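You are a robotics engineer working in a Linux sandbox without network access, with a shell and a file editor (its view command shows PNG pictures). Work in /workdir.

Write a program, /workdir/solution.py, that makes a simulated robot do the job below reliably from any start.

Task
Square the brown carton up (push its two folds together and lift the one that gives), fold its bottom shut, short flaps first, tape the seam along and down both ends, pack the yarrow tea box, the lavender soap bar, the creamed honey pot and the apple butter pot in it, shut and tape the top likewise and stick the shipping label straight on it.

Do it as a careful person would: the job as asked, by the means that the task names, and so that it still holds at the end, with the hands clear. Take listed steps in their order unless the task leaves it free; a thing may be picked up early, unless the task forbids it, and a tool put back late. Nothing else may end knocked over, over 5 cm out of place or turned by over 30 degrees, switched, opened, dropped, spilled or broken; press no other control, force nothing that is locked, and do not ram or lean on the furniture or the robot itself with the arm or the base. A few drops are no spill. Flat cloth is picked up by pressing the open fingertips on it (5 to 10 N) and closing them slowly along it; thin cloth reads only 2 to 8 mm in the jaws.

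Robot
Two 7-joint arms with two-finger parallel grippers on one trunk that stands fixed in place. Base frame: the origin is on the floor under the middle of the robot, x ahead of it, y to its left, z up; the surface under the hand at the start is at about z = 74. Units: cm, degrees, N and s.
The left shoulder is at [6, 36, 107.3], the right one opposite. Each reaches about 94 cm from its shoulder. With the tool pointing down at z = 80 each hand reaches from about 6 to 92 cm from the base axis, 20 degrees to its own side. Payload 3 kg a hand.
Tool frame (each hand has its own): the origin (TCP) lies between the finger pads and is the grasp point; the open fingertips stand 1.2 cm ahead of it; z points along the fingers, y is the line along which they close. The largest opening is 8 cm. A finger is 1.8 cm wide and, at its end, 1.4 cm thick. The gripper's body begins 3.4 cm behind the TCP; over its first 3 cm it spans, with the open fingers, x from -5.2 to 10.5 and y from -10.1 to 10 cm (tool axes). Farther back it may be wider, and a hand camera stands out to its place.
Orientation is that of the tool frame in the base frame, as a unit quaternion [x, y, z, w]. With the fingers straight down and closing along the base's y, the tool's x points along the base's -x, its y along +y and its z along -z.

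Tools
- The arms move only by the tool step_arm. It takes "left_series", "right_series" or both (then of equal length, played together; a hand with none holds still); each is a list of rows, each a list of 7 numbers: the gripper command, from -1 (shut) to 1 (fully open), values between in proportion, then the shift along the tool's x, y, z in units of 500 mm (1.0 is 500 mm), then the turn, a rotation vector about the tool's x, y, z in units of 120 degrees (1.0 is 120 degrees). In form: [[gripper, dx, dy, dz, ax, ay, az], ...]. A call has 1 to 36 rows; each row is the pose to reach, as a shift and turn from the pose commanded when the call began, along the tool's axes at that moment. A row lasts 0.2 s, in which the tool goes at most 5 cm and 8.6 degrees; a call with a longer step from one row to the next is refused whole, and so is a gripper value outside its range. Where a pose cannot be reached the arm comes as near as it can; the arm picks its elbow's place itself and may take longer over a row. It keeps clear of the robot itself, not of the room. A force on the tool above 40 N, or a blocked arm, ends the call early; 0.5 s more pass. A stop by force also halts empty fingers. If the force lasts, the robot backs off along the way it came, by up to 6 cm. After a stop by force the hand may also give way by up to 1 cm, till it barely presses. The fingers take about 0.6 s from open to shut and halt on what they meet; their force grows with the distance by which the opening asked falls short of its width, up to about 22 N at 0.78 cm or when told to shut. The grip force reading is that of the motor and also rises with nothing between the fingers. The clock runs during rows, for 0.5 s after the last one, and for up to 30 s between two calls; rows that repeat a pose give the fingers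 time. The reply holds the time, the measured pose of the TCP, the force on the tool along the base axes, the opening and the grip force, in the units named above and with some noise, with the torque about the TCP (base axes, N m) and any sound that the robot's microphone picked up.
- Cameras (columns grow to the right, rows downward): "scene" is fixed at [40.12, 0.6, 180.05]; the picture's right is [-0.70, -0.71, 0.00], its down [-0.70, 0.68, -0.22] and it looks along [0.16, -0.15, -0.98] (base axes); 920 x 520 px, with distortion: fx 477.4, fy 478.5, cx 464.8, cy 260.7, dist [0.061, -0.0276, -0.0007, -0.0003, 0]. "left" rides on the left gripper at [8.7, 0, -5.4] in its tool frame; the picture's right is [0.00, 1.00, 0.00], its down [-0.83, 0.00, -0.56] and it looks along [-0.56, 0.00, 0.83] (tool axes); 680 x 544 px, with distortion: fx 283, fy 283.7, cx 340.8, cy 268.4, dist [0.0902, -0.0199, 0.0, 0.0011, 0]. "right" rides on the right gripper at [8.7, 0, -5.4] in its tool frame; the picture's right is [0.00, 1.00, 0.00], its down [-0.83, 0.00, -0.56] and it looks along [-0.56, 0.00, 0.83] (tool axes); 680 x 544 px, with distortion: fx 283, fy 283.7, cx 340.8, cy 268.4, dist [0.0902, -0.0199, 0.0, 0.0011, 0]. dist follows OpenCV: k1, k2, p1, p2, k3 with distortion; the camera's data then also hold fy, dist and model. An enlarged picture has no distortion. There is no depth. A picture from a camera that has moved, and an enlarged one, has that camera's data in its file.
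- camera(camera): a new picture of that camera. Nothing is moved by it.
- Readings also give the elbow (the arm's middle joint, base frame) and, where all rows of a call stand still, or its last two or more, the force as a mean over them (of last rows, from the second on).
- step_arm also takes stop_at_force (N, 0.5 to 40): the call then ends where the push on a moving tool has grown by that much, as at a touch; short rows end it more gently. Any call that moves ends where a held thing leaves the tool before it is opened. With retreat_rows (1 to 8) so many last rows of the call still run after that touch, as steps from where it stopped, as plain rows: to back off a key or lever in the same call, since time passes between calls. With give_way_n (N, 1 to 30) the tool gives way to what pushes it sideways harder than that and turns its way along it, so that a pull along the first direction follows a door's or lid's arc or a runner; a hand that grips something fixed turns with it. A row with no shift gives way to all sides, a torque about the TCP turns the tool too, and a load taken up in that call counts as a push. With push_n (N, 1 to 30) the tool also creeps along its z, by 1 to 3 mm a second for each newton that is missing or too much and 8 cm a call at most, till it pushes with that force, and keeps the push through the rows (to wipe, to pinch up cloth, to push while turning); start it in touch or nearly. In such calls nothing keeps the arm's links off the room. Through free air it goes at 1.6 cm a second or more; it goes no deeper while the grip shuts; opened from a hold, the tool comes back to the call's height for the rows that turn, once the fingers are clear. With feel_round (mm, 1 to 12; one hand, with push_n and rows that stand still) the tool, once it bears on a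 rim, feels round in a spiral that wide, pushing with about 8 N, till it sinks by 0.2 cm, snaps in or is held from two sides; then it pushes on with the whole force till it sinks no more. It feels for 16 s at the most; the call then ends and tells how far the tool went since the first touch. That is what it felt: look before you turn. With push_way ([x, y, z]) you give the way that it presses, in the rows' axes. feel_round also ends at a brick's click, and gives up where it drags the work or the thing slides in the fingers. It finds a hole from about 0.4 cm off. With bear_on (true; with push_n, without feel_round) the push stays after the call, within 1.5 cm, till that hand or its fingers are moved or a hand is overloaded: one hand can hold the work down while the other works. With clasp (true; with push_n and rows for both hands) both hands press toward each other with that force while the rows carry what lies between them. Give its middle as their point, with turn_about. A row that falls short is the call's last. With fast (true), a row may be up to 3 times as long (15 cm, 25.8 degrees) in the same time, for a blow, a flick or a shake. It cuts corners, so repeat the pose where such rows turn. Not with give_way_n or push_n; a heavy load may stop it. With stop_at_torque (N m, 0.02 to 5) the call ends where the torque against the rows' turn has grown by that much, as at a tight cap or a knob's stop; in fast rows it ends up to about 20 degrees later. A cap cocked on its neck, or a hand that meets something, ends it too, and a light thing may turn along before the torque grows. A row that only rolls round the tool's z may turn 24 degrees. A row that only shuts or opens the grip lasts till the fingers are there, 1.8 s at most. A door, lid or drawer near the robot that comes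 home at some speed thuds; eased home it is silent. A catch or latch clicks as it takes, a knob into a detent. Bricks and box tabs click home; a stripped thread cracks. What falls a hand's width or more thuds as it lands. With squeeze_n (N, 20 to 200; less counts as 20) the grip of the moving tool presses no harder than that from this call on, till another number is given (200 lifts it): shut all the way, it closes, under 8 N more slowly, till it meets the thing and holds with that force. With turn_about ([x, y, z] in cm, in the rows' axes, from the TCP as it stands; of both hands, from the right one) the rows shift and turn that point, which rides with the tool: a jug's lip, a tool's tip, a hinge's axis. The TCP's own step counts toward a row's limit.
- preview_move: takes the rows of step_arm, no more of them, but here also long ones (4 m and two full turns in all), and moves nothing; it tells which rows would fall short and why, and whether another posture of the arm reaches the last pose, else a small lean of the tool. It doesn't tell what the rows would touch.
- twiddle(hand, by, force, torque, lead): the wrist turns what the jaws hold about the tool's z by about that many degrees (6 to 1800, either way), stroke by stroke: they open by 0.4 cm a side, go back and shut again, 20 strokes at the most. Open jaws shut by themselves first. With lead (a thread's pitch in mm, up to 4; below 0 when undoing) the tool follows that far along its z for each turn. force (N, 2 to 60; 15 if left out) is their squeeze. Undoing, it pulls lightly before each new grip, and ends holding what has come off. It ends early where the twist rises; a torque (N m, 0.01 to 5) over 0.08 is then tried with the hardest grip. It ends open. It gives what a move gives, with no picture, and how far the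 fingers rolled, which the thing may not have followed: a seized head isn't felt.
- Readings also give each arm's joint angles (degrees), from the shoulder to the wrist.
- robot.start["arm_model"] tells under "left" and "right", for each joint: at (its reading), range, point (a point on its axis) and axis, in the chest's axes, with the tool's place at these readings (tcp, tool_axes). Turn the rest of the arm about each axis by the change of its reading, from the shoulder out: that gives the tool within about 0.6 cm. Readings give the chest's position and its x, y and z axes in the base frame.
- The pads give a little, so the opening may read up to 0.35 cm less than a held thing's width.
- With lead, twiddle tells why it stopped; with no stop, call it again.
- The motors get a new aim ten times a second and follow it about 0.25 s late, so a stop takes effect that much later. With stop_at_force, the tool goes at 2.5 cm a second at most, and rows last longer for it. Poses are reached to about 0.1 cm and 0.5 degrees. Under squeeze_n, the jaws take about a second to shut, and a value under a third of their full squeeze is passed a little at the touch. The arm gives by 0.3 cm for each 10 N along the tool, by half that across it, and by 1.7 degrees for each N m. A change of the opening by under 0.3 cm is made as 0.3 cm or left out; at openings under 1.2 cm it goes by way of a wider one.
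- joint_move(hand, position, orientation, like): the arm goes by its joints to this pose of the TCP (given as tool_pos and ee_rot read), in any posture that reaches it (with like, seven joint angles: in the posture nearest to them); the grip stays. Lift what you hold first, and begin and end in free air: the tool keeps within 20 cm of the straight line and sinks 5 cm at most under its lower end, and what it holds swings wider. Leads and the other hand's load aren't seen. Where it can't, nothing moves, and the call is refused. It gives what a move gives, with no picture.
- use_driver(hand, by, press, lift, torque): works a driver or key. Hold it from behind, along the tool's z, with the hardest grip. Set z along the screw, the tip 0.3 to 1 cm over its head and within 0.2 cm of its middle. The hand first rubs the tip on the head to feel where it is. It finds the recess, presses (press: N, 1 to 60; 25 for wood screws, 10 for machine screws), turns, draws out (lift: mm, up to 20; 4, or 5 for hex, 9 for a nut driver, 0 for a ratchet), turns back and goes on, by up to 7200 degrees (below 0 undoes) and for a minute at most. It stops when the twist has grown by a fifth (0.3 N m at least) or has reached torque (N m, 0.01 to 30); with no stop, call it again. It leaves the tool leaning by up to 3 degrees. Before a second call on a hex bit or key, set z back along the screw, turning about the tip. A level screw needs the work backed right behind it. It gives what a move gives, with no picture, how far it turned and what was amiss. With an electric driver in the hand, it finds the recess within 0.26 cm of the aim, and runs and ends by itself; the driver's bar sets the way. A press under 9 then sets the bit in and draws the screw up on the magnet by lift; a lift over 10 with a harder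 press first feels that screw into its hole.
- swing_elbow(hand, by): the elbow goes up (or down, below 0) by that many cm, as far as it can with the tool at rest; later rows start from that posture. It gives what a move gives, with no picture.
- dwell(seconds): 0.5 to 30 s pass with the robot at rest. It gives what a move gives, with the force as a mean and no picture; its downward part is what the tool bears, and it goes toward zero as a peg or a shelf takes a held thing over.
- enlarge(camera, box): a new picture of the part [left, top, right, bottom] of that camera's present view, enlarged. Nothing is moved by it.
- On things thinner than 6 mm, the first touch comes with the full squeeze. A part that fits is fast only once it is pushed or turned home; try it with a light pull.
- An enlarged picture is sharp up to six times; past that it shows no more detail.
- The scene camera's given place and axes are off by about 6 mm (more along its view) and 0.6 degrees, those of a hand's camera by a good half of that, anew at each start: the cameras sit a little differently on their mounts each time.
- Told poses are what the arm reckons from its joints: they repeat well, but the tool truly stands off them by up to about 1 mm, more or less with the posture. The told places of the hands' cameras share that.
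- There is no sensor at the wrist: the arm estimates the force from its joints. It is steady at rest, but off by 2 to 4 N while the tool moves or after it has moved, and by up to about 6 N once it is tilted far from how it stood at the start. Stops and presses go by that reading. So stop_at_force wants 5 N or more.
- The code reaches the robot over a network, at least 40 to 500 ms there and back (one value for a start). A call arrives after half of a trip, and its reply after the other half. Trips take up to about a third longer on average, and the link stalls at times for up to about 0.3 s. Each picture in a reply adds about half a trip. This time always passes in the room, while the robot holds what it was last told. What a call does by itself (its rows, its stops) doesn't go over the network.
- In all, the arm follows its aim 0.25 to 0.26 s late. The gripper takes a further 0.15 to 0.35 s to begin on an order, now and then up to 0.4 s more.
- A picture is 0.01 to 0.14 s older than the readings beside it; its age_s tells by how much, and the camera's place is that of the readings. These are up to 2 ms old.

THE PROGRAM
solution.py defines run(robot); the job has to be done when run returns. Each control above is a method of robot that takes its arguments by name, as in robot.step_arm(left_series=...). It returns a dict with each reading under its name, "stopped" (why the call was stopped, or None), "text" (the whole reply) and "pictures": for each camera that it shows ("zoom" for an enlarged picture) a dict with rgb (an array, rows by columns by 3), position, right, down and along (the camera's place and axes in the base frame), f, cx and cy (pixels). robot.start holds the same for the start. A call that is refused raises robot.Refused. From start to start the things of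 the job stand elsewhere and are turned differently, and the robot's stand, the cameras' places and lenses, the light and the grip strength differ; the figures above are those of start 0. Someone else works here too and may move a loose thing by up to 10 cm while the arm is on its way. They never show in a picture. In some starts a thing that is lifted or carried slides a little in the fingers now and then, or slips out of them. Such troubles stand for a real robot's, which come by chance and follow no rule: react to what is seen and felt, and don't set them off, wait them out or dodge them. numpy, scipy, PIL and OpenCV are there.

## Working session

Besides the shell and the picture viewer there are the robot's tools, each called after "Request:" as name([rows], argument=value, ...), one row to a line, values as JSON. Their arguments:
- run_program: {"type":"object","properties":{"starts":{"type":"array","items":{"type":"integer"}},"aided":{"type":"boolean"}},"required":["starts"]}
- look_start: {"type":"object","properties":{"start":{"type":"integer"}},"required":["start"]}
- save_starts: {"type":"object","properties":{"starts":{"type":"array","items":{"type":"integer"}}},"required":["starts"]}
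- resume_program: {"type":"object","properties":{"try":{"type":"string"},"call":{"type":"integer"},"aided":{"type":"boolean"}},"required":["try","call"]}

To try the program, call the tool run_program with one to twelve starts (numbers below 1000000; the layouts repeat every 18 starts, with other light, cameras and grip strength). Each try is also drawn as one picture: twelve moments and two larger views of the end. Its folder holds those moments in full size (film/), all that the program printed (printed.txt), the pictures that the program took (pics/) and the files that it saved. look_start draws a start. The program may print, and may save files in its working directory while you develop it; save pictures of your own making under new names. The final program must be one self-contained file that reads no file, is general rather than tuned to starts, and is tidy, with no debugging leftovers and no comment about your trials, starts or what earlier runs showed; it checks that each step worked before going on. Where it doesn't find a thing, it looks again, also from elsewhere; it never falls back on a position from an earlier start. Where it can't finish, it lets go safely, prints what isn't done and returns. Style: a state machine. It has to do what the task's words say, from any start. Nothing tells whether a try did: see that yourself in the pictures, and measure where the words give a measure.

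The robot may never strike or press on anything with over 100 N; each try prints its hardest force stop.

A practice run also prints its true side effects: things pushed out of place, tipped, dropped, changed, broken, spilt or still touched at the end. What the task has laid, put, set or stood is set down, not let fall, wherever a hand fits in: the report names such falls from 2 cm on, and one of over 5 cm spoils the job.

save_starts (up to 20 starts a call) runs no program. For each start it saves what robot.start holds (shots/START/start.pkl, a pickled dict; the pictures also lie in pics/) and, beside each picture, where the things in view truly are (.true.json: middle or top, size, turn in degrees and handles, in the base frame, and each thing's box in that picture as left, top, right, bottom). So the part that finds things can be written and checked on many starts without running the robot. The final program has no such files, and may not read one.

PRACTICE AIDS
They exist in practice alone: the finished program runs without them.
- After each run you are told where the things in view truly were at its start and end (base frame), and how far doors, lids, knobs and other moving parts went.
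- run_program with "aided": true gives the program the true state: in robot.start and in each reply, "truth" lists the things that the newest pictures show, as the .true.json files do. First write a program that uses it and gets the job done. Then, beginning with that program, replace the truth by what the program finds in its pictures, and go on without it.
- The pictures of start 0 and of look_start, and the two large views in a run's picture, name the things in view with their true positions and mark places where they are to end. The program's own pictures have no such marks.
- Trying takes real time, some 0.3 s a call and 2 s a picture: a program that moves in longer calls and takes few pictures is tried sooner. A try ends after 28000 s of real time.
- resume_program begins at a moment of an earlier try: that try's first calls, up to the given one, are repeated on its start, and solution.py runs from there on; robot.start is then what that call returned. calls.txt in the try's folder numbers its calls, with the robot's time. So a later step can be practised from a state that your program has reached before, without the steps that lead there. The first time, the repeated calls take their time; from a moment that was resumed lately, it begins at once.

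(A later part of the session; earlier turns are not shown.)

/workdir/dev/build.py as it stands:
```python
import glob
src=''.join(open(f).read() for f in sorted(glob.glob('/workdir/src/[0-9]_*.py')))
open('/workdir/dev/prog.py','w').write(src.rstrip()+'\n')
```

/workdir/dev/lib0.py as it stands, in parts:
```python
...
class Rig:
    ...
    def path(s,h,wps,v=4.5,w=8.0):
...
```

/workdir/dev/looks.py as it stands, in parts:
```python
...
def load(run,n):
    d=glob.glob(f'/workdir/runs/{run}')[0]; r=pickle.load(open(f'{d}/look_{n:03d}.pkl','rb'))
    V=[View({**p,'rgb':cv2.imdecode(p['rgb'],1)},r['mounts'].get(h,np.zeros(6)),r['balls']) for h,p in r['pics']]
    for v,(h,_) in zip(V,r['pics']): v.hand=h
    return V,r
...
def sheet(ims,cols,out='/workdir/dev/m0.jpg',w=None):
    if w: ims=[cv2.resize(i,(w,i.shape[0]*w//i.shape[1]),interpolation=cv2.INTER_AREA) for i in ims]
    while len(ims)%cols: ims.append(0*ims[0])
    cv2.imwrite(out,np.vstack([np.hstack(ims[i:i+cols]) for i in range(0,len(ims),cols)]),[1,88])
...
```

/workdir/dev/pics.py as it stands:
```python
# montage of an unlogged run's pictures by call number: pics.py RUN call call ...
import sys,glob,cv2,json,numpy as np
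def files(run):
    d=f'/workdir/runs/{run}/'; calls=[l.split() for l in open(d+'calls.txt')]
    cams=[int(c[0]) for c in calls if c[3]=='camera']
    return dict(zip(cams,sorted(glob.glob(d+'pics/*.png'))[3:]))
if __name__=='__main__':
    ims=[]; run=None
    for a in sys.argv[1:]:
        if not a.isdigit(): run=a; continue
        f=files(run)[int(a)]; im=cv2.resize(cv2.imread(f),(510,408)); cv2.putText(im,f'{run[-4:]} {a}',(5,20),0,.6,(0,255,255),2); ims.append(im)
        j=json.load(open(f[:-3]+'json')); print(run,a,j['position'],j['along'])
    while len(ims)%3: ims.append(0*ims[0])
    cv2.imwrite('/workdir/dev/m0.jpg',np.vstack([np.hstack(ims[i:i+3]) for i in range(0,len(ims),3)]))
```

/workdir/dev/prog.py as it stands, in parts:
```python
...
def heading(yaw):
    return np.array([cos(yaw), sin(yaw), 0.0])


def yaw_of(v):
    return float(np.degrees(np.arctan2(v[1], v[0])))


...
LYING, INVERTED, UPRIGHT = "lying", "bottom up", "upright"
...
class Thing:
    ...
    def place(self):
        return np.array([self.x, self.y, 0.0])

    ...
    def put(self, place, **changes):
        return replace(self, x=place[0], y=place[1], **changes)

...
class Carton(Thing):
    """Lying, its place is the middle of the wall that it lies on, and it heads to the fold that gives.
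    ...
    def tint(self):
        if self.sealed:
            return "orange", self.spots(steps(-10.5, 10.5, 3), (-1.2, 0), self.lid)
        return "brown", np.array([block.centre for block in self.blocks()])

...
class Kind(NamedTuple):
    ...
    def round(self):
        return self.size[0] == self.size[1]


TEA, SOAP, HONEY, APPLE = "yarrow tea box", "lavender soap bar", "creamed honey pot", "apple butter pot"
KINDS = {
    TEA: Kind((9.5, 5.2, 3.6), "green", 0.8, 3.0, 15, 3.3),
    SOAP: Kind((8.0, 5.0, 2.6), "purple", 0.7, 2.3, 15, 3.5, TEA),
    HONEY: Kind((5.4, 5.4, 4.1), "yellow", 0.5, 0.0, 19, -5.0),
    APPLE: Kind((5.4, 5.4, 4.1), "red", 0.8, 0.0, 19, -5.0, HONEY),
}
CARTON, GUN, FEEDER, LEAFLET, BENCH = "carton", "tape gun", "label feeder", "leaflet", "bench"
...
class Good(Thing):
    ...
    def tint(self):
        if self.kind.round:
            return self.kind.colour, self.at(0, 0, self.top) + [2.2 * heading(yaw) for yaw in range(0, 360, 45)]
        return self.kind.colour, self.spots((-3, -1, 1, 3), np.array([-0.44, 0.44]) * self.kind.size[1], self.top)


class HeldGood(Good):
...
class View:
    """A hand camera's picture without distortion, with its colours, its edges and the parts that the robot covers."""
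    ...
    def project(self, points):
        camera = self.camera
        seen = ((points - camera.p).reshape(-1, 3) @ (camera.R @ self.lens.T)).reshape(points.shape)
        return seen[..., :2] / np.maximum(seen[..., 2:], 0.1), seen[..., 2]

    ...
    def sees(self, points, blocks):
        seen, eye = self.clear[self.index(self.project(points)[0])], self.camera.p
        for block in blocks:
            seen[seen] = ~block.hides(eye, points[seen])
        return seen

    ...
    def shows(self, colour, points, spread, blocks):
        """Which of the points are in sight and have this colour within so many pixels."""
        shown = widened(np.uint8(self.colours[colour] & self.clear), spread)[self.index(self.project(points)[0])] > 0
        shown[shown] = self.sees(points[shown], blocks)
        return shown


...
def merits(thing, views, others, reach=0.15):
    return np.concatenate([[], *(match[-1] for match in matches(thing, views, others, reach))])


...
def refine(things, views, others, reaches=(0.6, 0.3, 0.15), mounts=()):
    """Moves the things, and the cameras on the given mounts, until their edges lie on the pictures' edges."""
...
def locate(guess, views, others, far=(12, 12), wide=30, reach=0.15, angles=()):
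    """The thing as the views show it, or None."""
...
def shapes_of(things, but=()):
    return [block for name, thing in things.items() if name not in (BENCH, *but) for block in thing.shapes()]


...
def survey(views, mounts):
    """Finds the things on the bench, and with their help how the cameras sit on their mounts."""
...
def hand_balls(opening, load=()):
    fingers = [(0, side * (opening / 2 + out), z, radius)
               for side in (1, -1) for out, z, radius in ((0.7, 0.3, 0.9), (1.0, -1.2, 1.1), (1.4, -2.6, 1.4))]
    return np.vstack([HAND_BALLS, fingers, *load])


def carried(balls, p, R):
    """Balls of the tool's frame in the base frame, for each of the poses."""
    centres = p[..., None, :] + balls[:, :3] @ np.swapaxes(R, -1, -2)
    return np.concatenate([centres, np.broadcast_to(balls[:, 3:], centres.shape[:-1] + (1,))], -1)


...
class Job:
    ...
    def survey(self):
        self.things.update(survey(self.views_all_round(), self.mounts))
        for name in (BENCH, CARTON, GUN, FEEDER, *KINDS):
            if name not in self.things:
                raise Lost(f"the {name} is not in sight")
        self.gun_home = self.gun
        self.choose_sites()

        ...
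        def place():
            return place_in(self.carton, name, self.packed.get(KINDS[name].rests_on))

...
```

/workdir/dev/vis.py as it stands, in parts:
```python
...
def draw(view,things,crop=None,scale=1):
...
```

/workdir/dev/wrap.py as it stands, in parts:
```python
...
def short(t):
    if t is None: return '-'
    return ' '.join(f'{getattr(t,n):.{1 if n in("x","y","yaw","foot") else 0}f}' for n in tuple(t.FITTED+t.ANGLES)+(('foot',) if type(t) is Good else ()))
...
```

View /workdir/dev/m0.jpg

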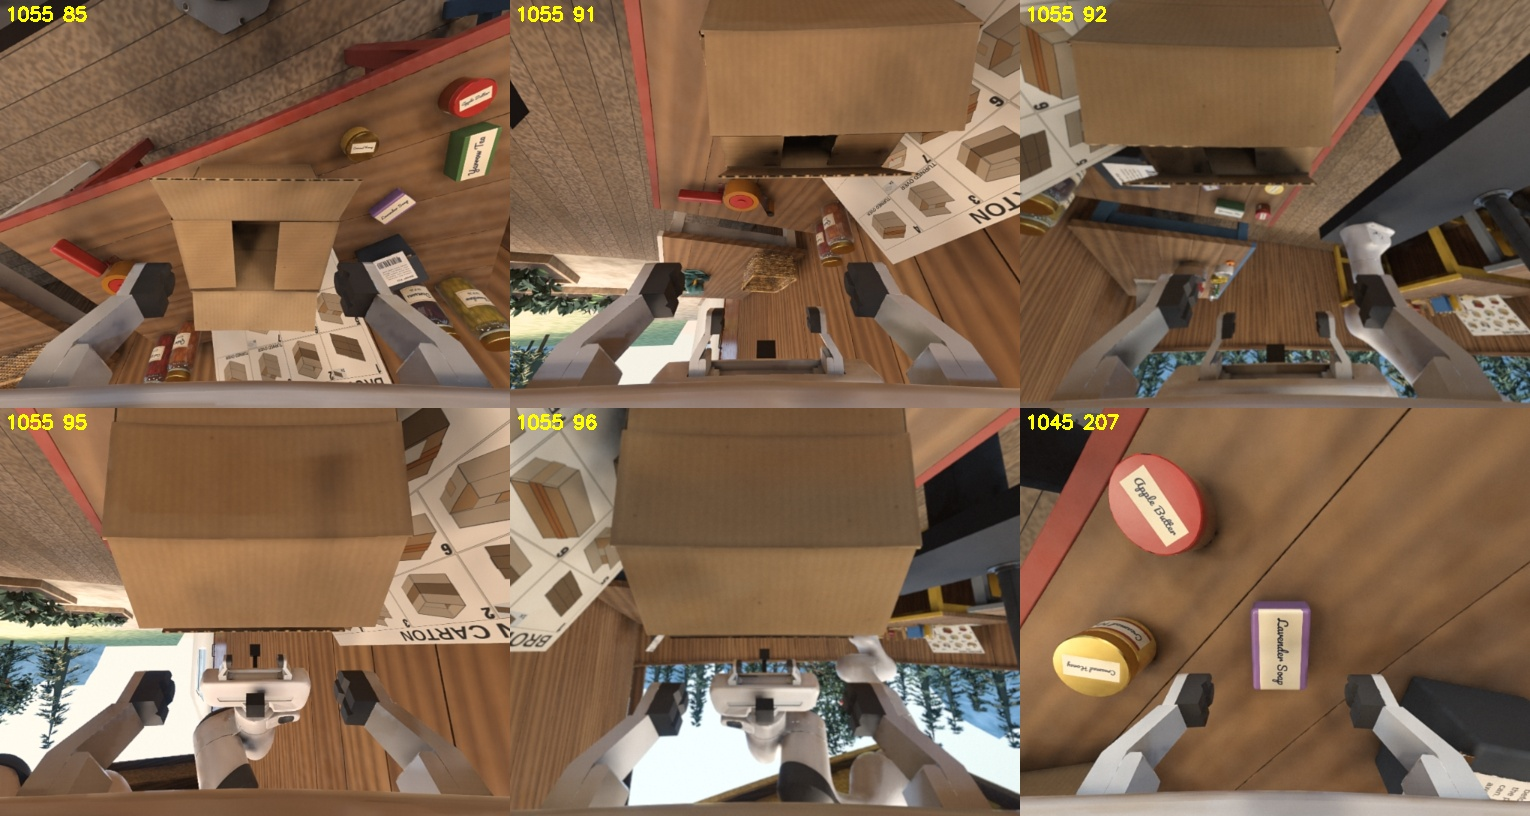

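```bash
cd /workdir; cat src/4_arms.py
```

```text
# ---------------------------------------------------------------------------------------------- arms

TIP = np.array([0, 0, 1.2])
OPEN, SHUT = 8.0, 0.0

# Balls (x, y, z, radius) in the tool's frame that cover the gripper's body and camera, and the link behind it.
HAND_BALLS = np.array([(0, y, -5.3, 1.9) for y in np.linspace(-8.3, 8.3, 9)]
                      + [(0, y, -8.0, 3.0) for y in np.linspace(-7, 7, 5)]
                      + [(-3.6, 0, -6.5, 2.2), (9.3, 0, -6.8, 2.1), (5.5, 0, -8.2, 1.8)]
                      + [(0, 0, -13, 4.6), (-4.5, 4.5, -14.2, 3.4), (0, 0, -17.5, 5.0), (0, 0, -22, 5.0)])
LINK_RADII = np.array([8, 7, 6.5, 6.5, 6.5, 6.5, 6.5, 6.5, 6, 6, 6, 6.5, 6, 6])


def hand_balls(opening, load=()):
    fingers = [(0, side * (opening / 2 + out), z, radius)
               for side in (1, -1) for out, z, radius in ((0.7, 0.3, 0.9), (1.0, -1.2, 1.1), (1.4, -2.6, 1.4))]
    return np.vstack([HAND_BALLS, fingers, *load])


def carried(balls, p, R):
    """Balls of the tool's frame in the base frame, for each of the poses."""
    centres = p[..., None, :] + balls[:, :3] @ np.swapaxes(R, -1, -2)
    return np.concatenate([centres, np.broadcast_to(balls[:, 3:], centres.shape[:-1] + (1,))], -1)


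def room(balls, blocks):
    """The least gap between each set of balls and the blocks."""
    gaps = [(block.distance(balls[..., :3]) - balls[..., 3]).min(-1) for block in blocks]
    return np.min(gaps, 0) if gaps else np.full(balls.shape[:-2], 99.0)


def gap(one, two):
    """The least gap between sets of balls."""
    a, b = one[..., :3], two[..., :3]
    square = (a * a).sum(-1)[..., :, None] + (b * b).sum(-1)[..., None, :] - 2 * a @ np.swapaxes(b, -1, -2)
    return (np.sqrt(np.maximum(square, 0)) - one[..., :, None, 3] - two[..., None, :, 3]).min((-1, -2))


class Arm:
    """The kinematics of one arm. Postures are joint angles in radians, and come in batches."""
    NATURAL = np.radians([0, 15, 0, 110, 0, 55, -45])
    STRETCHED = np.radians(40)

    def __init__(self, model, chest, chest_axes):
        self.at = np.radians(model["at"])
        self.low, self.high = np.radians(model["range"]).T
        self.low[3] = max(self.low[3], self.STRETCHED)
        self.points = np.array(model["point"]) @ chest_axes + chest
        self.axes = unit(np.array(model["axis"]) @ chest_axes)
        self.tool = Pose(np.array(model["tcp"]) @ chest_axes + chest, (np.array(model["tool_axes"]) @ chest_axes).T)
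        self.cross = np.array([np.cross(np.eye(3), axis) for axis in self.axes])

    def forward(self, q):
        """The tool's place and axes, and a point on each joint's axis with that axis."""
        R, t = np.broadcast_to(np.eye(3), q.shape[:-1] + (3, 3)), 0
        points, axes = [], []
        for i, K in enumerate(self.cross):
            points.append(R @ self.points[i] + t)
            axes.append(R @ self.axes[i])
            angle = (q[..., i] - self.at[i])[..., None, None]
            R = R @ (np.eye(3) + np.sin(angle) * K + (1 - np.cos(angle)) * (K @ K))
            t = points[i] - R @ self.points[i]
        return R @ self.tool.p + t, R @ self.tool.R, np.stack(points, -2), np.stack(axes, -2)

    def pose(self, q):
        return Pose(*self.forward(q)[:2])

    def solve(self, pose, q, rounds):
        """Moves each posture to the pose by the least turn of its joints, as the robot does; tells which got there."""
        for done in range(rounds + 1):
            p, R, points, axes = self.forward(q)
            miss = np.hstack([(pose.p - p) / 30, Rotation.from_matrix(pose.R @ np.swapaxes(R, 1, 2)).as_rotvec()])
            size = np.linalg.norm(miss, axis=1)
            if done == rounds or size.max() < 1e-3:
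                return q, size < 4e-3
            lever = np.concatenate([np.cross(axes, p[:, None] - points) / 30, axes], 2)
            damped = np.swapaxes(lever, 1, 2) @ lever + 1e-3 * np.eye(6)
            change = (lever @ np.linalg.solve(damped, miss[..., None]))[..., 0]
            change *= np.minimum(1, 0.4 / (np.abs(change).max(1, keepdims=True) + 1e-9))
            q = np.clip(q + change, self.low + 0.04, self.high - 0.04)

    def postures(self, pose, now):
        """A spread of postures that reach the pose."""
        spread = np.random.default_rng(0).normal(size=(90, 7)) * [0.8, 0.4, 0.8, 0.3, 0.8, 0.6, 1.6]
        q, there = self.solve(pose, np.clip(np.vstack([now, self.NATURAL + spread]), self.low, self.high), 25)
        distinct = []
        for posture in q[there]:
            if all(np.abs(posture - other).max() > 0.2 for other in distinct):
                distinct.append(posture)
        return np.reshape(distinct, (-1, 7))

    def follow(self, poses, q):
        """The courses of the postures that can follow the poses to the end."""
        course = q[:, None]
        for pose in poses:
            if len(course):
                q, there = self.solve(pose, course[:, -1], 5)
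                course = np.concatenate([course, q[:, None]], 1)[there]
        return course[:, 1:]

    def margin(self, q):
        return np.degrees(np.minimum(q - self.low, self.high - q).min(-1))

    def balls(self, q, hand):
        """The balls that cover the arm's links, and those of the hand."""
        p, R, points, axes = self.forward(q)
        shoulder, upper, elbow, wrist = (points[..., i, :] for i in (0, 2, 3, 5))
        forearm = axes[..., 4, :] * np.sign((axes[..., 4, :] * (wrist - elbow)).sum(-1, keepdims=True))
        centres = np.stack([shoulder - 14 * Z, shoulder,
                            *(shoulder + share * (upper - shoulder) for share in (0.28, 0.55, 0.82)),
                            elbow - 4 * axes[..., 3, :], elbow + 4 * axes[..., 3, :],
                            *(wrist - back * forearm for back in (30, 23, 16, 9, 2)),
                            wrist - 5 * axes[..., 5, :], wrist + 5 * axes[..., 5, :]], -2)
        links = np.concatenate([centres, np.broadcast_to(LINK_RADII[:, None], centres.shape[:-1] + (1,))], -1)
        return links, carried(hand, p, R)


@dataclass
class Leg:
    """A stretch of a move: the poses for each hand that takes part, the pace in cm a row, a wait at its end,
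    the pace in degrees a row, and balls that cover what the right hand holds."""
    poses: dict
    step: float = 4.5
    wait: float = 0.0
    swing: float = 8.0
    load: tuple = ()


def both(poses_of, *pace):
    return Leg({hand: list(poses_of(hand)) for hand in HANDS}, *pace)


def rows_of(start, leg, step, swing):
    """The leg's poses, filled in so that the hands keep time with each other."""
    rows, last = {hand: [] for hand in leg.poses}, start
    for poses in zip(*leg.poses.values()):
        goal = dict(zip(leg.poses, poses))
        count = max(last[hand].rows_to(goal[hand], step, swing) for hand in goal)
        for hand in goal:
            rows[hand] += [last[hand].toward(goal[hand], (k + 1) / count) for k in range(count)]
        last = goal
    return rows


def paths_of(legs, step):
    """The poses of the hands through all the legs; a hand waits where a leg leaves it out."""
    last = {hand: poses[0] for leg in legs[::-1] for hand, poses in leg.poses.items()}
    paths = {hand: [] for hand in last}
    for leg in legs:
        rows = rows_of(last, leg, step, 2.4 * step)
        for hand in paths:
            paths[hand] += rows.get(hand, [last[hand]] * len(next(iter(rows.values()))))
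            last[hand] = paths[hand][-1]
    return paths


def swept(legs, opening):
    """The balls that cover the grippers and their loads all along the legs."""
    last, balls = {hand: poses[0] for leg in legs[::-1] for hand, poses in leg.poses.items()}, []
    for leg in legs:
        for hand, poses in rows_of(last, leg, 2.5, 6).items():
            last[hand] = poses[-1]
            own = hand_balls(opening, leg.load * (hand == RIGHT))
            balls.append(carried(own, *map(np.array, zip(*poses))).reshape(-1, 4))
    return np.vstack(balls)


class Plan(NamedTuple):
    cost: float
    postures: dict


class Rig:
    """Moves the arms and keeps them clear of each other and of the things in the room."""

    def __init__(self, robot, things):
        self.robot, self.things, self.reading = robot, things, robot.start
        chest, axes = np.array(self.reading["chest position"]), np.array(self.reading["chest axes"])
        self.arms = {hand: Arm(self.reading["arm_model"][hand], chest, axes) for hand in HANDS}
        self.aim = {hand: self.pose(hand) for hand in HANDS}
        self.opening = {hand: OPEN for hand in HANDS}
        self.load, self.held = dict.fromkeys(HANDS, ()), {}
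        self.sounds, self.trail = "", []

    def pose(self, hand):
        axes = Rotation.from_quat(self.reading[hand + "_ee_rot"]).as_matrix()
        return Pose(np.array(self.reading[hand + "_tool_pos"]), axes)

    def posture(self, hand):
        return np.radians(self.reading[hand + "_joint angles"])

    def force(self, hand):
        return np.array(self.reading[hand + "_ft_force"])

    def give(self, hand, point):
        """How far a point of the tool is pushed off its aim."""
        pose, aim = self.pose(hand), self.aim[hand]
        return pose.p - aim.p + (pose.R - aim.R) @ point

    def width(self, hand):
        return self.reading[hand + "_width"]

    def balls(self, hand, q=None):
        own = hand_balls(self.width(hand), self.load[hand])
        return self.arms[hand].balls(self.posture(hand) if q is None else q, own)

    def things_with(self, carton):
        return {**self.things, CARTON: carton} if carton else self.things

    def blocks(self, carton=None):
        return [block for thing in self.things_with(carton).values() for block in thing.blocks()]

    # ---- planning

    def check(self, legs, opening, touching, carton=None):
        """Makes sure that the grippers meet nothing besides the things that they are meant to touch."""
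        balls = swept(legs, opening)
        for name, thing in sorted(self.things_with(carton).items(), key=lambda entry: entry[0] in KINDS):
            if name not in touching and room(balls, thing.blocks()) < 0.15:
                raise Blocked(name, balls)

    def plan(self, legs, opening, touching, carton=None):
        """Picks the postures in which to begin the legs, with the carton as it is or as given.
        An arm that takes no part rests."""
        self.check(legs, opening, touching, carton)
        paths = paths_of(legs, 5)
        hands = list(paths)
        options, blocks = {}, self.blocks(carton)
        for hand in hands:
            arm, now = self.arms[hand], self.posture(hand)
            courses = arm.follow(paths[hand], arm.postures(paths[hand][0], now))
            if not len(courses):
                raise Cramped(f"the {hand} arm does not reach")
            links, gripper = arm.balls(courses[:, ::2], hand_balls(opening, self.load[hand]))
            clear = room(links[..., 2:, :], blocks).min(1)
            cost = (self.crowding(clear) + np.maximum(0, 20 - arm.margin(courses).min(1)) ** 2 / 30
                    + 0.4 * np.linalg.norm(courses[:, 0] - now, axis=1)
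                    + 0.4 * np.abs(np.diff(courses, axis=1)).max(2).sum(1))
            best = np.argsort(cost)[:14]
            options[hand] = courses[best, 0], np.concatenate([links, gripper], -2)[best], cost[best], clear[best]
        for hand in set(HANDS) - set(hands):
            rest = self.rest_posture(hand)
            options[hand] = [rest], np.concatenate(self.balls(hand, rest))[None, None], np.zeros(1), np.full(1, 99.0)
        (_, left, left_cost, left_clear), (_, right, right_cost, right_clear) = options[LEFT], options[RIGHT]
        apart = np.array([gap(one, right).min(1) for one in left])
        cost = left_cost[:, None] + right_cost + self.crowding(apart)
        i, j = np.unravel_index(cost.argmin(), cost.shape)
        if min(apart[i, j], left_clear[i], right_clear[j]) < 0.3:
            raise Cramped("the arms have no room")
        return Plan(cost[i, j], {hand: options[hand][0][k] for hand, k in zip(HANDS, (i, j))})

    @staticmethod
    def crowding(clearance):
        return np.maximum(0, 6 - clearance) ** 2 / 2 + 100 * (clearance < 0.3)

    def route(self, hand, goal):
        """Postures that lead to the goal through free air, or None."""
        arm, now, blocks = self.arms[hand], self.posture(hand), self.blocks()
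        other = np.concatenate(self.balls(OTHER[hand]))

        def clearance(q):
            links, gripper = self.balls(hand, q)
            return np.min([room(links[..., 2:, :], blocks), room(gripper, blocks),
                           gap(np.concatenate([links, gripper], -2), other), gap(gripper, links[..., :5, :])], 0)

        def raised(q):
            return arm.solve(arm.pose(q).raised(8), q[None], 10)[0][0]

        share = np.linspace(0, 1, 13)[:, None]
        wanted = min(3.0, *(clearance(np.array([now, goal])) - 0.3))
        noise = np.random.default_rng(0).normal(size=(60, 7)) * np.linspace(0.1, 0.7, 60)[:, None]
        middles = np.clip((now + goal) / 2 + noise, arm.low + 0.15, arm.high - 0.15)
        routes = [[now, goal], [now, raised(now), raised(goal), goal]] + [[now, middle, goal] for middle in middles]
        routes += [[now, raised(now), middle, raised(goal), goal] for middle in middles]
        for route in routes:
            if clearance(np.vstack([a + share * (b - a) for a, b in zip(route, route[1:])])).min() >= wanted:
                return route
        return None

    # ---- moving

    def call(self, control, **arguments):
        try:
            self.reading = control(**arguments)
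        except self.robot.Refused as refusal:
            raise Trouble(f"a move was refused: {refusal}")
        self.sounds += " ".join(line for line in self.reading["text"].splitlines() if "heard" in line)
        emptied = any(self.width(hand) < width - 0.8 for hand, width in self.held.items())
        if emptied or "left the tool" in str(self.reading["stopped"]):
            self.aim = {hand: self.pose(hand) for hand in HANDS}
            self.trail, self.load, self.held = [], dict.fromkeys(HANDS, ()), {}
            raise Lost("a thing has slipped out of the fingers")

    def play(self, rows, **options):
        """Plays the rows, and tells why they were stopped, if they were."""
        for first in range(0, len(next(iter(rows.values()))), 36):
            part, series = {hand: [self.aim[hand]] + poses[first:first + 36] for hand, poses in rows.items()}, {}
            for hand, (aim, *poses) in part.items():
                series[hand + "_series"] = [np.r_[self.opening[hand] / 4 - 1, (pose.p - aim.p) @ aim.R / 50,
                                                  aim.turn_to(pose) / 120].tolist() for pose in poses]
            self.call(self.robot.step_arm, **series, **options)
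            stopped = self.reading["stopped"] or ("out of reach" if "out of reach" in self.reading["text"] else None)
            self.aim.update({hand: self.pose(hand) if stopped else poses[-1] for hand, poses in part.items()})
            if stopped:
                off = [[self.aim[hand].rows_to(pose, 0.1, 0.5) for pose in poses] for hand, poses in part.items()]
                done = np.sum(off, 0).argmin()
                part = {hand: poses[:max(done, 1)] for hand, poses in part.items()}
            self.trail.append((part, dict(self.opening)))
            if stopped:
                return stopped
        return None

    def perform(self, *legs, **options):
        """Plays the legs, which are all for the same hands, in as few calls as their waits allow."""
        rows, start = {}, dict(self.aim)
        for leg in legs:
            for hand, poses in rows_of(start, leg, leg.step, leg.swing).items():
                rows[hand] = rows.get(hand, []) + poses
                start[hand] = poses[-1]
            if leg.wait or leg is legs[-1]:
                stopped, rows = self.play(rows, **options), {}
                if stopped:
                    raise Trouble(f"the arm stopped: {stopped}")
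            if leg.wait:
                self.call(self.robot.dwell, seconds=min(leg.wait, 30))

    def feel(self, leg, force):
        """Plays a leg until it ends or the hand meets this force; tells whether it did."""
        return self.play(rows_of(self.aim, leg, leg.step, leg.swing), stop_at_force=force) is not None

    def creep(self, hand, step, bears):
        """Moves the hand on step by step until `bears` says that it is enough, and gives the shift."""
        start = self.aim[hand].p
        for _ in range(18):
            if bears():
                return self.aim[hand].p - start
            self.perform(Leg({hand: [self.aim[hand].moved(step)] * 3}))
        raise Trouble("the hand meets nothing")

    def grip(self, openings, **options):
        changed = {hand: opening for hand, opening in openings.items() if options or opening != self.opening[hand]}
        self.opening.update(changed)
        for hand in (hand for hand in changed if changed[hand] > SHUT):
            self.load[hand], _ = (), self.held.pop(hand, None)
        if changed:
            self.play({hand: [self.aim[hand]] * 4 for hand in changed}, **options)

    def back_out(self):
        """Takes the hands back the way they came, and lets go of things where they were taken."""
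        try:
            for rows, openings in self.trail[::-1]:
                self.grip(openings)
                self.perform(Leg({hand: poses[::-1] for hand, poses in rows.items()}))
        finally:
            self.trail = []

    def come_free(self):
        """Backs out, sets down whatever a hand still holds, and opens the hands in free air."""
        self.back_out()
        for hand, width in dict(self.held).items():
            self.feel(Leg({hand: [self.aim[hand].raised(TABLE + 2 - self.aim[hand].p[2])]}, 0.5), 10)
            self.grip({hand: min(width + 2, OPEN)})
        for hand in HANDS:
            if room(self.balls(hand)[1], self.blocks()) < 3:
                self.play(rows_of(self.aim, Leg({hand: [self.aim[hand].raised(10)]}), 2, 8))
        self.grip(dict.fromkeys(HANDS, OPEN))
        self.trail = []

    def swing(self, hand, route):
        """Follows a route by joint moves, in pieces so short that the tool neither strays nor sinks far in one."""
        arm = self.arms[hand]
        for start, end in zip(route, route[1:]):
            places = arm.forward(np.linspace(start, end, 9))[0]
            stray = np.linalg.norm(places - np.linspace(places[0], places[-1], 9), axis=1).max()
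            if stray > 12 or places[:, 2].min() < min(places[[0, -1], 2]) - 2.5 or np.abs(end - start).max() > 2:
                self.swing(hand, [start, (start + end) / 2, end])
            elif np.abs(end - start).max() > 0.05:
                pose = arm.pose(end)
                self.call(self.robot.joint_move, hand=hand, position=pose.p.tolist(), like=np.degrees(end).tolist(),
                          orientation=Rotation.from_matrix(pose.R).as_quat().tolist())
                self.aim[hand] = self.pose(hand)
                if self.reading["stopped"]:
                    raise Trouble(f"the arm stopped: {self.reading['stopped']}")

    def natural(self, hand, pose):
        return self.arms[hand].solve(pose, Arm.NATURAL[None], 40)[0][0]

    def rest_posture(self, hand):
        """High beside the work, with the camera on it."""
        pose = Pose(np.array([54, 36 * SIDE[hand] - 16, 113]), frame(-Z, x=-heading(-75 * SIDE[hand])))
        return self.natural(hand, pose)

    def rest(self):
        self.bring({hand: self.rest_posture(hand) for hand in HANDS})

    def begin(self, plan):
        self.bring(dict(plan.postures))

    def bring(self, goals):
        """Brings the arms into these postures; where they are in each other's way, one steps aside."""
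        self.trail = []
        for _ in range(3):
            for hand in list(goals):
                fits = all(gap(np.concatenate(self.balls(hand, goals[hand])), np.concatenate(self.balls(other))) > 3
                           for other in goals if other != hand)
                route = self.route(hand, goals[hand]) if fits else None
                if route:
                    self.swing(hand, route)
                    del goals[hand]
            if not goals:
                return
            for hand in goals:
                self.swing(hand, self.route(hand, self.rest_posture(hand)) or [])
        raise Trouble("the arms find no free way")
```

```bash
cd /workdir; sed -n 1,118p src/5_moves.py | grep -v '^$' | sed -n 1,30p; sed -n 104,118p src/5_moves.py; sed -n 170,242p src/5_moves.py
```

```text
# ------------------------------------------------------------------------------------ paths of the hands
FINGER_EDGE = np.array([-0.9, 0, 1.2])
HOVER = 14.0
CLASP_DEPTH = 7.4  # under the rim of the carton, when it stands bottom up
# Where the flaps spring back to after each move.
LONG_SPREAD = dict(right=-70, left=-70)
SHORT_SHUT = dict(far=89, near=89)
LONG_AJAR = dict(right=45, left=45)
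ALL_SHUT = dict(right=90, far=90, left=90, near=90)
class Move(NamedTuple):
    """What both hands do, with this opening, to bring the carton from a start to a goal."""
    start: Carton
    goal: Carton
    opening: float
    legs: list
    touching: tuple = (CARTON,)
    def carton_balls(self):
        way = self.start.way_to(self.goal, 4, 12) if self.start.stance == self.goal.stance else []
        return np.vstack([where.balls() for where in way + [self.goal]])
def leaning(camera_side, lean):
    """The tool points down and leans away from its camera's side by this angle."""
    return frame(-Z * cos(lean) + camera_side * sin(lean), x=camera_side)
def drag_flat(carton, goal, lean, nearer):
    """Both hands press on the flat carton, so much nearer to their arms than is usual, and slide it to the goal."""
    def pads(hand, where, height):
        spot = where.at(7.5 - (15 + nearer / 2) * SIDE[hand], -nearer, TABLE + 2 * CARD + height)
        return Pose.placing(TIP, spot, leaning(-SIDE[hand] * where.ahead, lean))
    legs = [both(lambda hand: [pads(hand, carton, HOVER + 2), pads(hand, carton, 2)]),
            both(lambda hand: [pads(hand, carton, -0.35)], 0.5),
            both(lambda hand: [pads(hand, where, -0.35) for where in carton.way_to(goal)], 1.5),
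            Leg({LEFT: [clear], RIGHT: [free.moved(10 * Z + 4 * carton.ahead)]}, 0.6),
            Leg({LEFT: [clear], RIGHT: [free.moved(22 * Z + 6 * carton.ahead)]})]
    return Move(carton, carton.put(carton.at(along, 0, 0), corner=92), 6, legs)


def roll(start, take, goal, put, half, angle, pitches):
    """The hands clasp two walls at the height `take`, lift the carton, roll it away from the robot about the line
    between them, and set it down at the height `put`. Start and goal are that line's middle, and head across it."""
    def clasp(hand, where, height, rolled, slack):
        pitch, inward = np.interp(rolled, [0, angle], pitches), -SIDE[hand] * where.aside
        up, edge = turn(where.aside, rolled) @ Z, 0.9 * np.clip(pitch / 3, -1, 1)
        wall = where.at(0, SIDE[hand] * (half + CARD + slack), height)
        R = frame(inward * cos(pitch) - up * sin(pitch), x=-up)
        return Pose.placing(TIP - edge * X, wall + edge * up, R)

def on_flap(hinge, out, angle, reach, lean, face=1, slack=0.0):
    """The fingertips on the outer (1) or inner (-1) face of a flap, this far from its hinge."""
    way, normal = Z * cos(angle) - out * sin(angle), out * cos(angle) + Z * sin(angle)
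    tip = hinge + reach * way + face * normal * (CARD / 2 + slack + 0.9 * abs(cos(angle + lean)))
    return Pose.placing(TIP, tip, leaning(out, -lean))


def long_hinge(carton, hand):
    return carton.at(0, SIDE[hand] * (WIDTH + CARD) / 2, carton.rim), SIDE[hand] * carton.aside


def spread_long_flaps(carton, site, right_lean=15):
    """The hands bring the carton to the site by its long flaps, and bend these out of the way from inside.
    The carton lags behind their turn, so they turn a little farther. With less lean the right hand reaches farther."""
    def inside(hand, where, angle, slack=0.0):
        lean = right_lean if hand == RIGHT and angle >= -40 else 15
        return on_flap(*long_hinge(where, hand), angle, 6.0, lean, -1, slack)

    def entry(hand):
        return inside(hand, carton, np.clip(carton.left if hand == LEFT else carton.right, -35, 25), 1.5)

    goal = carton.put(site.place, yaw=site.yaw, **LONG_SPREAD)
    beyond = replace(goal, yaw=goal.yaw + np.clip((goal.yaw - carton.yaw) / 5, -7, 7))
    legs = [both(lambda hand: [entry(hand).raised(HOVER), entry(hand).raised(3)]),
            both(lambda hand: [entry(hand)] + [inside(hand, carton, angle) for angle in (-35, -40)], 1.2),
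            both(lambda hand: [inside(hand, where, -40) for where in carton.way_to(beyond)], 1.5, 0.5, 4),
            both(lambda hand: [inside(hand, goal, angle) for angle in steps(-40, -120, 6)], 1.6, 5, 4),
            both(lambda hand: [inside(hand, goal, angle) for angle in steps(-110, -50, 10)], 1.6),
            both(lambda hand: [inside(hand, goal, -50).raised(HOVER)])]
    return Move(carton, goal, OPEN, legs)


def fold_short_flaps(carton, hold=8):
    """The hands fold the short flaps far past shut, so that they spring back to shut."""
    def outside(hand, angle, slack=0.0):
        end = SIDE[hand] * np.sign(carton.yaw)
        hinge = carton.at(end * (LENGTH + CARD) / 2, 0, carton.rim - CARD)
        return on_flap(hinge, end * carton.ahead, angle, np.interp(angle, [100, 150], [4.6, 3.6]),
                       np.interp(angle, [100, 140], [12, 5]), 1, slack)

    first = min(carton.far, carton.near, 60)
    legs = [both(lambda hand: [outside(hand, first, 1.8).raised(HOVER), outside(hand, first, 1.8).raised(4)]),
            both(lambda hand: [outside(hand, first, 1.8)], 2),
            both(lambda hand: [outside(hand, angle) for angle in steps(first, 155, 8)], 1.6, hold),
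            both(lambda hand: [outside(hand, angle) for angle in steps(155, 60, 10)], 1.6),
            both(lambda hand: [outside(hand, 60).raised(HOVER)])]
    return Move(carton, replace(carton, **SHORT_SHUT), OPEN, legs)


def fold_long_flaps(carton, site, hold=18):
    """The hands raise the long flaps by their edges, bring the carton to the site by them and hold them shut.
    While the flaps lean out the fingers stay upright, or they would wedge the light carton off the table."""
    def outside(hand, where, angle, slack=0.0):
        hinge, out = long_hinge(where, hand)
        lean, reach = np.interp(angle, [-15, 5, 30, 80], [0, 22, 22, 30]), np.interp(angle, [-30, 0], [7.0, 6.5])
        if angle > -lean:
            return on_flap(hinge, out, angle, reach, lean, 1, slack)
        R = leaning(out, -lean)
        edge = hinge + FLAP * (Z * cos(angle) - out * sin(angle))
        return Pose.placing(TIP, edge + R @ [1.08 + slack, 0, FLAP - reach], R)

    first = float(np.clip(min(carton.left, carton.right) - 5, -75, -10))
    goal = carton.put(site.place, yaw=site.yaw, **LONG_AJAR)
    legs = [both(lambda hand: [outside(hand, carton, first, 1.5).raised(height) for height in (HOVER + 2, 4)]),
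            both(lambda hand: [outside(hand, carton, first, 1.5)], 2),
            both(lambda hand: [outside(hand, carton, angle) for angle in steps(first, 0, 7)], 1.2),
            both(lambda hand: [outside(hand, where, 0) for where in carton.way_to(goal)], 1.5, 0, 4),
            both(lambda hand: [outside(hand, goal, angle) for angle in steps(0, 92, 7.5)], 1.0, hold),
            both(lambda hand: [outside(hand, goal, angle) for angle in steps(80, 30, 10)], 1.6),
            both(lambda hand: [outside(hand, goal, 30).raised(HOVER)])]
    return Move(carton, goal, OPEN, legs)
```

```bash
cd /workdir/dev; cat > unl.py <<'EOF'
# views of unlogged runs
import sys,json,pickle,os; sys.path.insert(0,'/workdir/dev')
from looks import *
from pics import files
def pic(f):
    j=json.load(open(f[:-3]+'json')); j['rgb']=cv2.imread(f)[...,::-1]; return j
def tool_of(j):
    A=np.column_stack([j['right'],j['down'],j['along']]); C=np.array([[0,1,0],[-.8290,0,-.5592],[-.5592,0,.8290]]).T
    R=A@C.T; return np.array(j['position'])-R@[8.7,0,-5.4],R
def views_at(run,call,mounts,opening=8):
    fs=files(run); js=[pic(fs[call]),pic(fs[call+1])]
    balls=np.vstack([carried(hand_balls(opening),*tool_of(j)) for j in js])
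    return [View(j,mounts[h],balls) for j,h in zip(js,HANDS)]
def surveyed(run):
    f=f'/workdir/runs/{run}/sv.pkl'
    if os.path.exists(f): return pickle.load(open(f,'rb'))
    mounts={h:np.zeros(6) for h in HANDS}; c=sorted(files(run))
    th=survey(views_at(run,c[0],mounts)+views_at(run,c[2],mounts),mounts)
    pickle.dump((th,mounts),open(f,'wb')); return th,mounts
EOF
python3 - <<'EOF'
from unl import *
run='080_start1055'; th,m=surveyed(run)
for k,v in th.items(): print(k,short(v))
th[SOAP]=th[SOAP].put((70.7,20))
o=shapes_of(th,[CARTON])
g=Carton(62.7,-15.1,20,INVERTED,90,45,89,45,89)
c=locate(g,views_at(run,91,m),o,angles=['right','left']); print(91,c)
c=locate(c,views_at(run,95,m),o); print(95,c)
c2=c.put(g.place,yaw=20)
V=views_at(run,99,m)
c=locate(c2,V,o); print(99,c, merits(c,V,o).mean(),len(merits(c,V,o)), merits(c2,V,o).mean())
V=views_at(run,105,m); print(105,locate(c,V,o),locate(c2,V,o))
V=views_at(run,111,m)+views_at(run,115,m); print(111,locate(c,V,o,angles=c.ANGLES),locate(c2,V,o,angles=c.ANGLES))
EOF
```

```text
leaflet 82.9 -15.5 6.7
tape gun 65.7 -54.4 10.8
label feeder 85.0 17.1 16.1
yarrow tea box 61.5 33.4 -1.8 74.0
lavender soap bar 70.9 12.6 -55.7 74.0
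apple butter pot 50.0 30.9 74.0
creamed honey pot 51.8 14.6 74.0
carton 58.6 -9.7 -85.0 2
bench 41.6 44.5 0.0
91 Carton(x=np.float64(68.44726627384652), y=np.float64(-12.60405871472622), yaw=np.float64(20.36012430833601), stance='bottom up', corner=np.float64(89.2875047075743), right=np.float64(41.12641053600808), far=np.float64(86.75749510361666), left=np.float64(41.19128830874566), near=np.float64(86.9564478646997), sealed=False)
95 Carton(x=np.float64(68.50918785614907), y=np.float64(-12.656247691260003), yaw=np.float64(21.038946907243595), stance='bottom up', corner=np.float64(89.51458055949108), right=np.float64(41.305936109011284), far=np.float64(86.82231362445741), left=np.float64(42.20091217519436), near=np.float64(86.92508385582835), sealed=False)
99 Carton(x=np.float64(56.6457826767673), y=np.float64(-16.806001928163873), yaw=np.float64(20.898032303942124), stance='bottom up', corner=np.float64(110.6027310381218), right=np.float64(39.011775877901826), far=np.float64(85.45131567505935), left=np.float64(41.24477260065232), near=np.float64(91.77461195093203), sealed=False) 0.368996769583046 336 0.44685462420525485
105 None Carton(x=np.float64(62.4649350893372), y=np.float64(-15.03636261706993), yaw=np.float64(20.282642368144767), stance='bottom up', corner=np.float64(87.7255490583138), right=np.float64(41.18683039762634), far=np.float64(89.52183052201379), left=np.float64(41.5868769461619), near=np.float64(80.64624944183397), sealed=False)
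111 None Carton(x=np.float64(62.69475589731439), y=np.float64(-14.951654360236558), yaw=np.float64(20.28419212411046), stance='bottom up', corner=np.float64(87.60001448611752), right=np.float64(41.291652605166036), far=np.float64(91.25520037427486), left=np.float64(52.97434207696069), near=np.float64(86.88944409325761), sealed=False)
```

```bash
cd /workdir/dev; cat > held.py <<'EOF'
from unl import *
for run in sys.argv[1:]:
    run=glob.glob(f'/workdir/runs/0[78][09]_start{run}')[0].split('/')[-1]
    th,m=surveyed(run); fs=files(run); kinds=[l.split()[3] for l in open(f'/workdir/runs/{run}/calls.txt')]; out=[]
    for c,f in fs.items():
        if 'left' not in f or kinds[c-5:c-1]!=['step_arm']*4 or kinds[c+1:c+3]!=['step_arm']*2 : continue
        j=pic(f); p,R=tool_of(j); k=c-6
        if kinds[c-6]!='camera' or kinds[c-8]=='step_arm' and kinds[c-12:c-8]==['step_arm']*4: continue
        if R[2,2]>-0.8 or abs(R[2,1])>0.05 or p[2]<83: continue
        lab=cv2.cvtColor(j['rgb'].astype(np.float32)/255,cv2.COLOR_RGB2Lab); V=views_at(run,c,m,5.2); col=V[0].colours
        cnt={n:col[KINDS[n].colour][300:470,250:430].mean() for n in (TEA,SOAP,APPLE)}; name=max(cnt,key=cnt.get)
        if cnt[name]<0.04: name=HONEY
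        kd=KINDS[name]; yaw=yaw_of(-R[:,0]); place=p+kd.off_centre*heading(yaw)
        nom=HeldGood(*place[:2],yaw,name,p[2]+kd.depth-kd.size[2]); s=f'{c} {name[:4]}'
        for far in (3,7):
            h=locate(nom,V,[],(far,far),10)
            s+=' None' if not h else ' (%.1f %.1f %.1f %.0f m%.2f)'%((h.place-nom.place)@nom.ahead,(h.place-nom.place)@nom.aside,h.foot-nom.foot,h.yaw-nom.yaw,merits(h,V,[]).mean())
        out.append(s)
    print(run[-4:],' | '.join(out),flush=True)
EOF
cat par.sh; time ./par.sh /workdir/dev/held.py "1045 1046 1047 1048 1049 1050 1056 1057 1058" "1059 1044 1051 1052 1053 1054 1060 1061"
```

```text
#!/bin/bash
# usage: par.sh script "args1" "args2"
export OMP_NUM_THREADS=1 OPENBLAS_NUM_THREADS=1; cd /workdir; python3 dev/build.py
python3 $1 $2 > /tmp/a.txt 2>&1 & sleep 2; python3 $1 $3 > /tmp/b.txt 2>&1; wait; cat /tmp/a.txt /tmp/b.txt
1045 18 yarr (0.2 -0.0 -0.2 0 m0.67) (0.2 -0.0 -0.2 0 m0.67) | 194 yarr None None | 213 lave None (-6.0 -0.0 -0.2 0 m0.75) | 219 crea None None
1046 18 yarr None None | 35 lave None None | 221 lave (0.1 0.0 -0.2 1 m0.80) (0.1 0.0 -0.2 1 m0.80) | 241 crea None None | 259 appl (-0.2 -0.0 0.1 0 m0.87) (-0.2 -0.0 0.1 0 m0.87)
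1047 18 yarr (0.1 0.1 -0.3 -0 m0.66) (0.1 0.1 -0.3 -0 m0.66) | 211 lave None None | 228 crea (0.1 0.1 -0.2 0 m0.90) (0.1 0.1 -0.2 0 m0.90) | 245 appl (-0.1 0.1 0.0 0 m0.83) (-0.1 0.1 0.0 0 m0.83)
1048 158 yarr None None | 176 lave None None | 194 crea (0.2 0.0 -0.2 0 m0.95) (0.2 0.0 -0.2 0 m0.95) | 211 appl (-0.1 0.0 -0.0 0 m0.92) (-0.1 0.0 -0.0 0 m0.92)
1049 18 yarr (0.2 0.0 -0.2 0 m0.78) (0.2 0.0 -0.2 0 m0.78) | 240 yarr None None | 257 lave None (0.2 0.0 -0.2 0 m0.61) | 293 appl (-0.0 0.0 0.0 0 m0.95) (-0.0 0.0 0.0 0 m0.95)
1050 18 yarr (0.2 0.0 -0.2 0 m0.66) (0.2 0.0 -0.2 0 m0.66) | 200 lave None None | 218 crea None None | 236 appl None None
1056 19 yarr None None | 36 appl (-0.1 -0.0 0.2 0 m0.89) (-0.1 -0.0 0.1 0 m0.89) | 202 yarr None None | 220 lave None None | 238 crea (0.1 0.0 -0.1 0 m0.86) (0.1 0.0 -0.1 0 m0.86) | 254 appl (-0.1 -0.0 0.2 0 m0.85) (-0.1 -0.0 0.2 0 m0.85)
1057 26 lave (0.1 0.0 -0.3 0 m0.72) (0.1 0.0 -0.3 0 m0.72) | 70 yarr (0.2 0.0 -0.2 -0 m0.78) (0.1 0.0 -0.2 0 m0.79) | 216 yarr None None | 234 lave (0.0 0.0 -0.3 -0 m0.70) (0.0 0.0 -0.3 -0 m0.70) | 253 crea (0.0 0.1 -0.1 0 m0.89) (0.2 0.0 -0.3 0 m0.88) | 270 appl (-0.1 0.0 -0.0 0 m0.89) (-0.1 0.0 -0.0 0 m0.89)
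1058 28 lave None None | 44 appl (-0.1 -0.0 0.1 0 m0.87) (-0.1 -0.0 0.1 0 m0.87) | 77 yarr (0.2 -0.0 -0.1 0 m0.77) (0.2 -0.0 -0.1 0 m0.77) | 233 yarr None None | 250 lave None None | 268 crea None None | 314 appl (-0.2 -0.0 0.1 0 m0.83) (-0.2 -0.0 0.1 0 m0.83)
1059 28 yarr None None | 47 crea (0.0 -0.1 -0.1 0 m0.93) (0.1 0.0 -0.2 0 m0.92) | 61 appl None None | 94 appl (-0.0 0.0 -0.1 0 m0.93) (-0.0 0.0 -0.1 0 m0.94) | 112 lave None None | 335 yarr None None | 353 lave (0.1 -0.0 -0.3 -0 m0.71) (0.1 -0.0 -0.3 -0 m0.71) | 388 appl (-0.0 0.0 0.0 0 m0.89) (-0.0 0.0 0.0 0 m0.89)
1044 51 appl (-0.0 0.0 0.1 0 m0.89) (0.0 0.0 0.1 0 m0.89) | 217 yarr None None | 234 lave None None | 252 crea (0.2 0.0 -0.1 0 m0.94) (0.2 0.0 -0.0 0 m0.91)
1051 18 yarr None None | 209 lave None None | 227 crea (0.0 0.1 -0.1 0 m0.87) (-0.1 0.1 -0.0 0 m0.86) | 244 appl (-0.6 0.0 0.4 0 m0.86) (-0.6 0.0 0.4 0 m0.86)
1052 18 yarr None None | 219 yarr None None | 259 crea (-0.6 -0.0 0.4 0 m0.73) None | 277 appl (-0.1 -0.1 -0.0 0 m0.86) (0.0 -0.2 -0.1 0 m0.87)
1053 18 lave None None | 228 crea None (0.2 0.0 -0.2 0 m0.89) | 246 appl (-0.2 -0.0 0.1 0 m0.80) (-0.2 -0.0 0.1 0 m0.79)
1054 195 lave None None | 213 crea None None | 231 appl (-0.0 -0.1 -0.0 0 m0.85) (-0.0 -0.1 -0.0 0 m0.85)
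1060 168 yarr None None | 187 lave None None | 205 crea (0.1 0.1 -0.1 0 m0.93) (0.1 0.1 -0.1 0 m0.93) | 260 appl (0.2 -0.0 -0.2 0 m0.92) (0.3 -0.0 -0.2 0 m0.92) | 287 appl (-0.7 0.0 0.3 0 m0.68) (-0.7 0.0 0.3 0 m0.68)
1061 174 yarr None None | 193 lave None None | 228 appl (-0.1 -0.0 -0.0 0 m0.75) (-0.1 -0.0 -0.0 0 m0.75)
real	2m34.782s
user	4m46.400s
sys	0m1.381s
```

```bash
cd /workdir/dev; cat > held2.py <<'EOF'
from unl import *
def nominal_at(run,c,name):
    run=glob.glob(f'/workdir/runs/0[78][09]_start{run}')[0].split('/')[-1]; th,m=surveyed(run)
    p,R=tool_of(pic(files(run)[c])); kd=KINDS[name]; V=views_at(run,c,m,kd.size[1]-.2); yaw=yaw_of(-R[:,0]); place=p+kd.off_centre*heading(yaw)
    return HeldGood(*place[:2],yaw,name,p[2]+kd.depth-kd.size[2]),V
if __name__=='__main__':
  ims=[]
  for run,c,name in ((1045,194,TEA),(1046,18,TEA),(1046,35,SOAP),(1047,211,SOAP),(1046,241,HONEY),(1050,236,APPLE),(1047,18,TEA),(1046,221,SOAP)):
    nom,V=nominal_at(run,c,name); f=refine([nom],V,[])[0]; col,spots=f.tint(); mm=merits(f,V,[])
    print(run,c,name,'fit',np.round([(f.place-nom.place)@nom.ahead,(f.place-nom.place)@nom.aside,f.foot-nom.foot,f.yaw-nom.yaw],2),'merit',mm.mean().round(2),len(mm),'tint',np.max([v.shows(col,spots,3,[]) for v in V],0).astype(int),'clear',V[0].sees(spots,[]).astype(int))
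    im=draw(V[0],[nom]); 
    for q in V[0].project(spots)[0]: cv2.circle(im,tuple(q.astype(int).tolist()),4,(255,255,0),1)
    ims.append(im[60:,120:560])
  sheet(ims,4,w=380)
EOF
python3 held2.py
```

```text
1045 194 yarrow tea box fit [ 0.16 -0.01 -0.36 -0.17] merit 0.77 65 tint [0 0 0 1 0 0 0 0] clear [0 0 1 1 0 0 0 0]
1046 18 yarrow tea box fit [ 0.03 -0.   -0.26  0.28] merit 0.74 73 tint [0 0 1 1 0 0 0 0] clear [0 0 1 1 0 0 0 0]
1046 35 lavender soap bar fit [ 0.14 -0.03 -0.35 -0.14] merit 0.9 45 tint [0 0 1 1 0 0 0 0] clear [0 0 1 1 0 0 0 0]
1047 211 lavender soap bar fit [ 0.14  0.04 -0.31 -0.61] merit 0.78 36 tint [0 0 1 0 0 0 0 0] clear [0 0 1 1 0 0 0 0]
1046 241 creamed honey pot fit [ 0.18 -0.02 -0.15  0.  ] merit 0.96 36 tint [1 0 1 0 0 0 0 1] clear [1 0 1 1 1 1 1 1]
1050 236 apple butter pot fit [-0.16 -0.02  0.03  0.  ] merit 0.93 19 tint [1 0 0 0 0 0 1 1] clear [1 0 1 0 0 1 1 1]
1047 18 yarrow tea box fit [ 0.14  0.05 -0.29 -0.63] merit 0.65 105 tint [1 0 1 1 1 1 1 1] clear [1 0 1 1 0 0 0 0]
1046 221 lavender soap bar fit [ 0.13  0.03 -0.2   0.24] merit 0.8 42 tint [0 0 1 1 1 1 0 0] clear [0 0 1 1 1 1 0 0]
```

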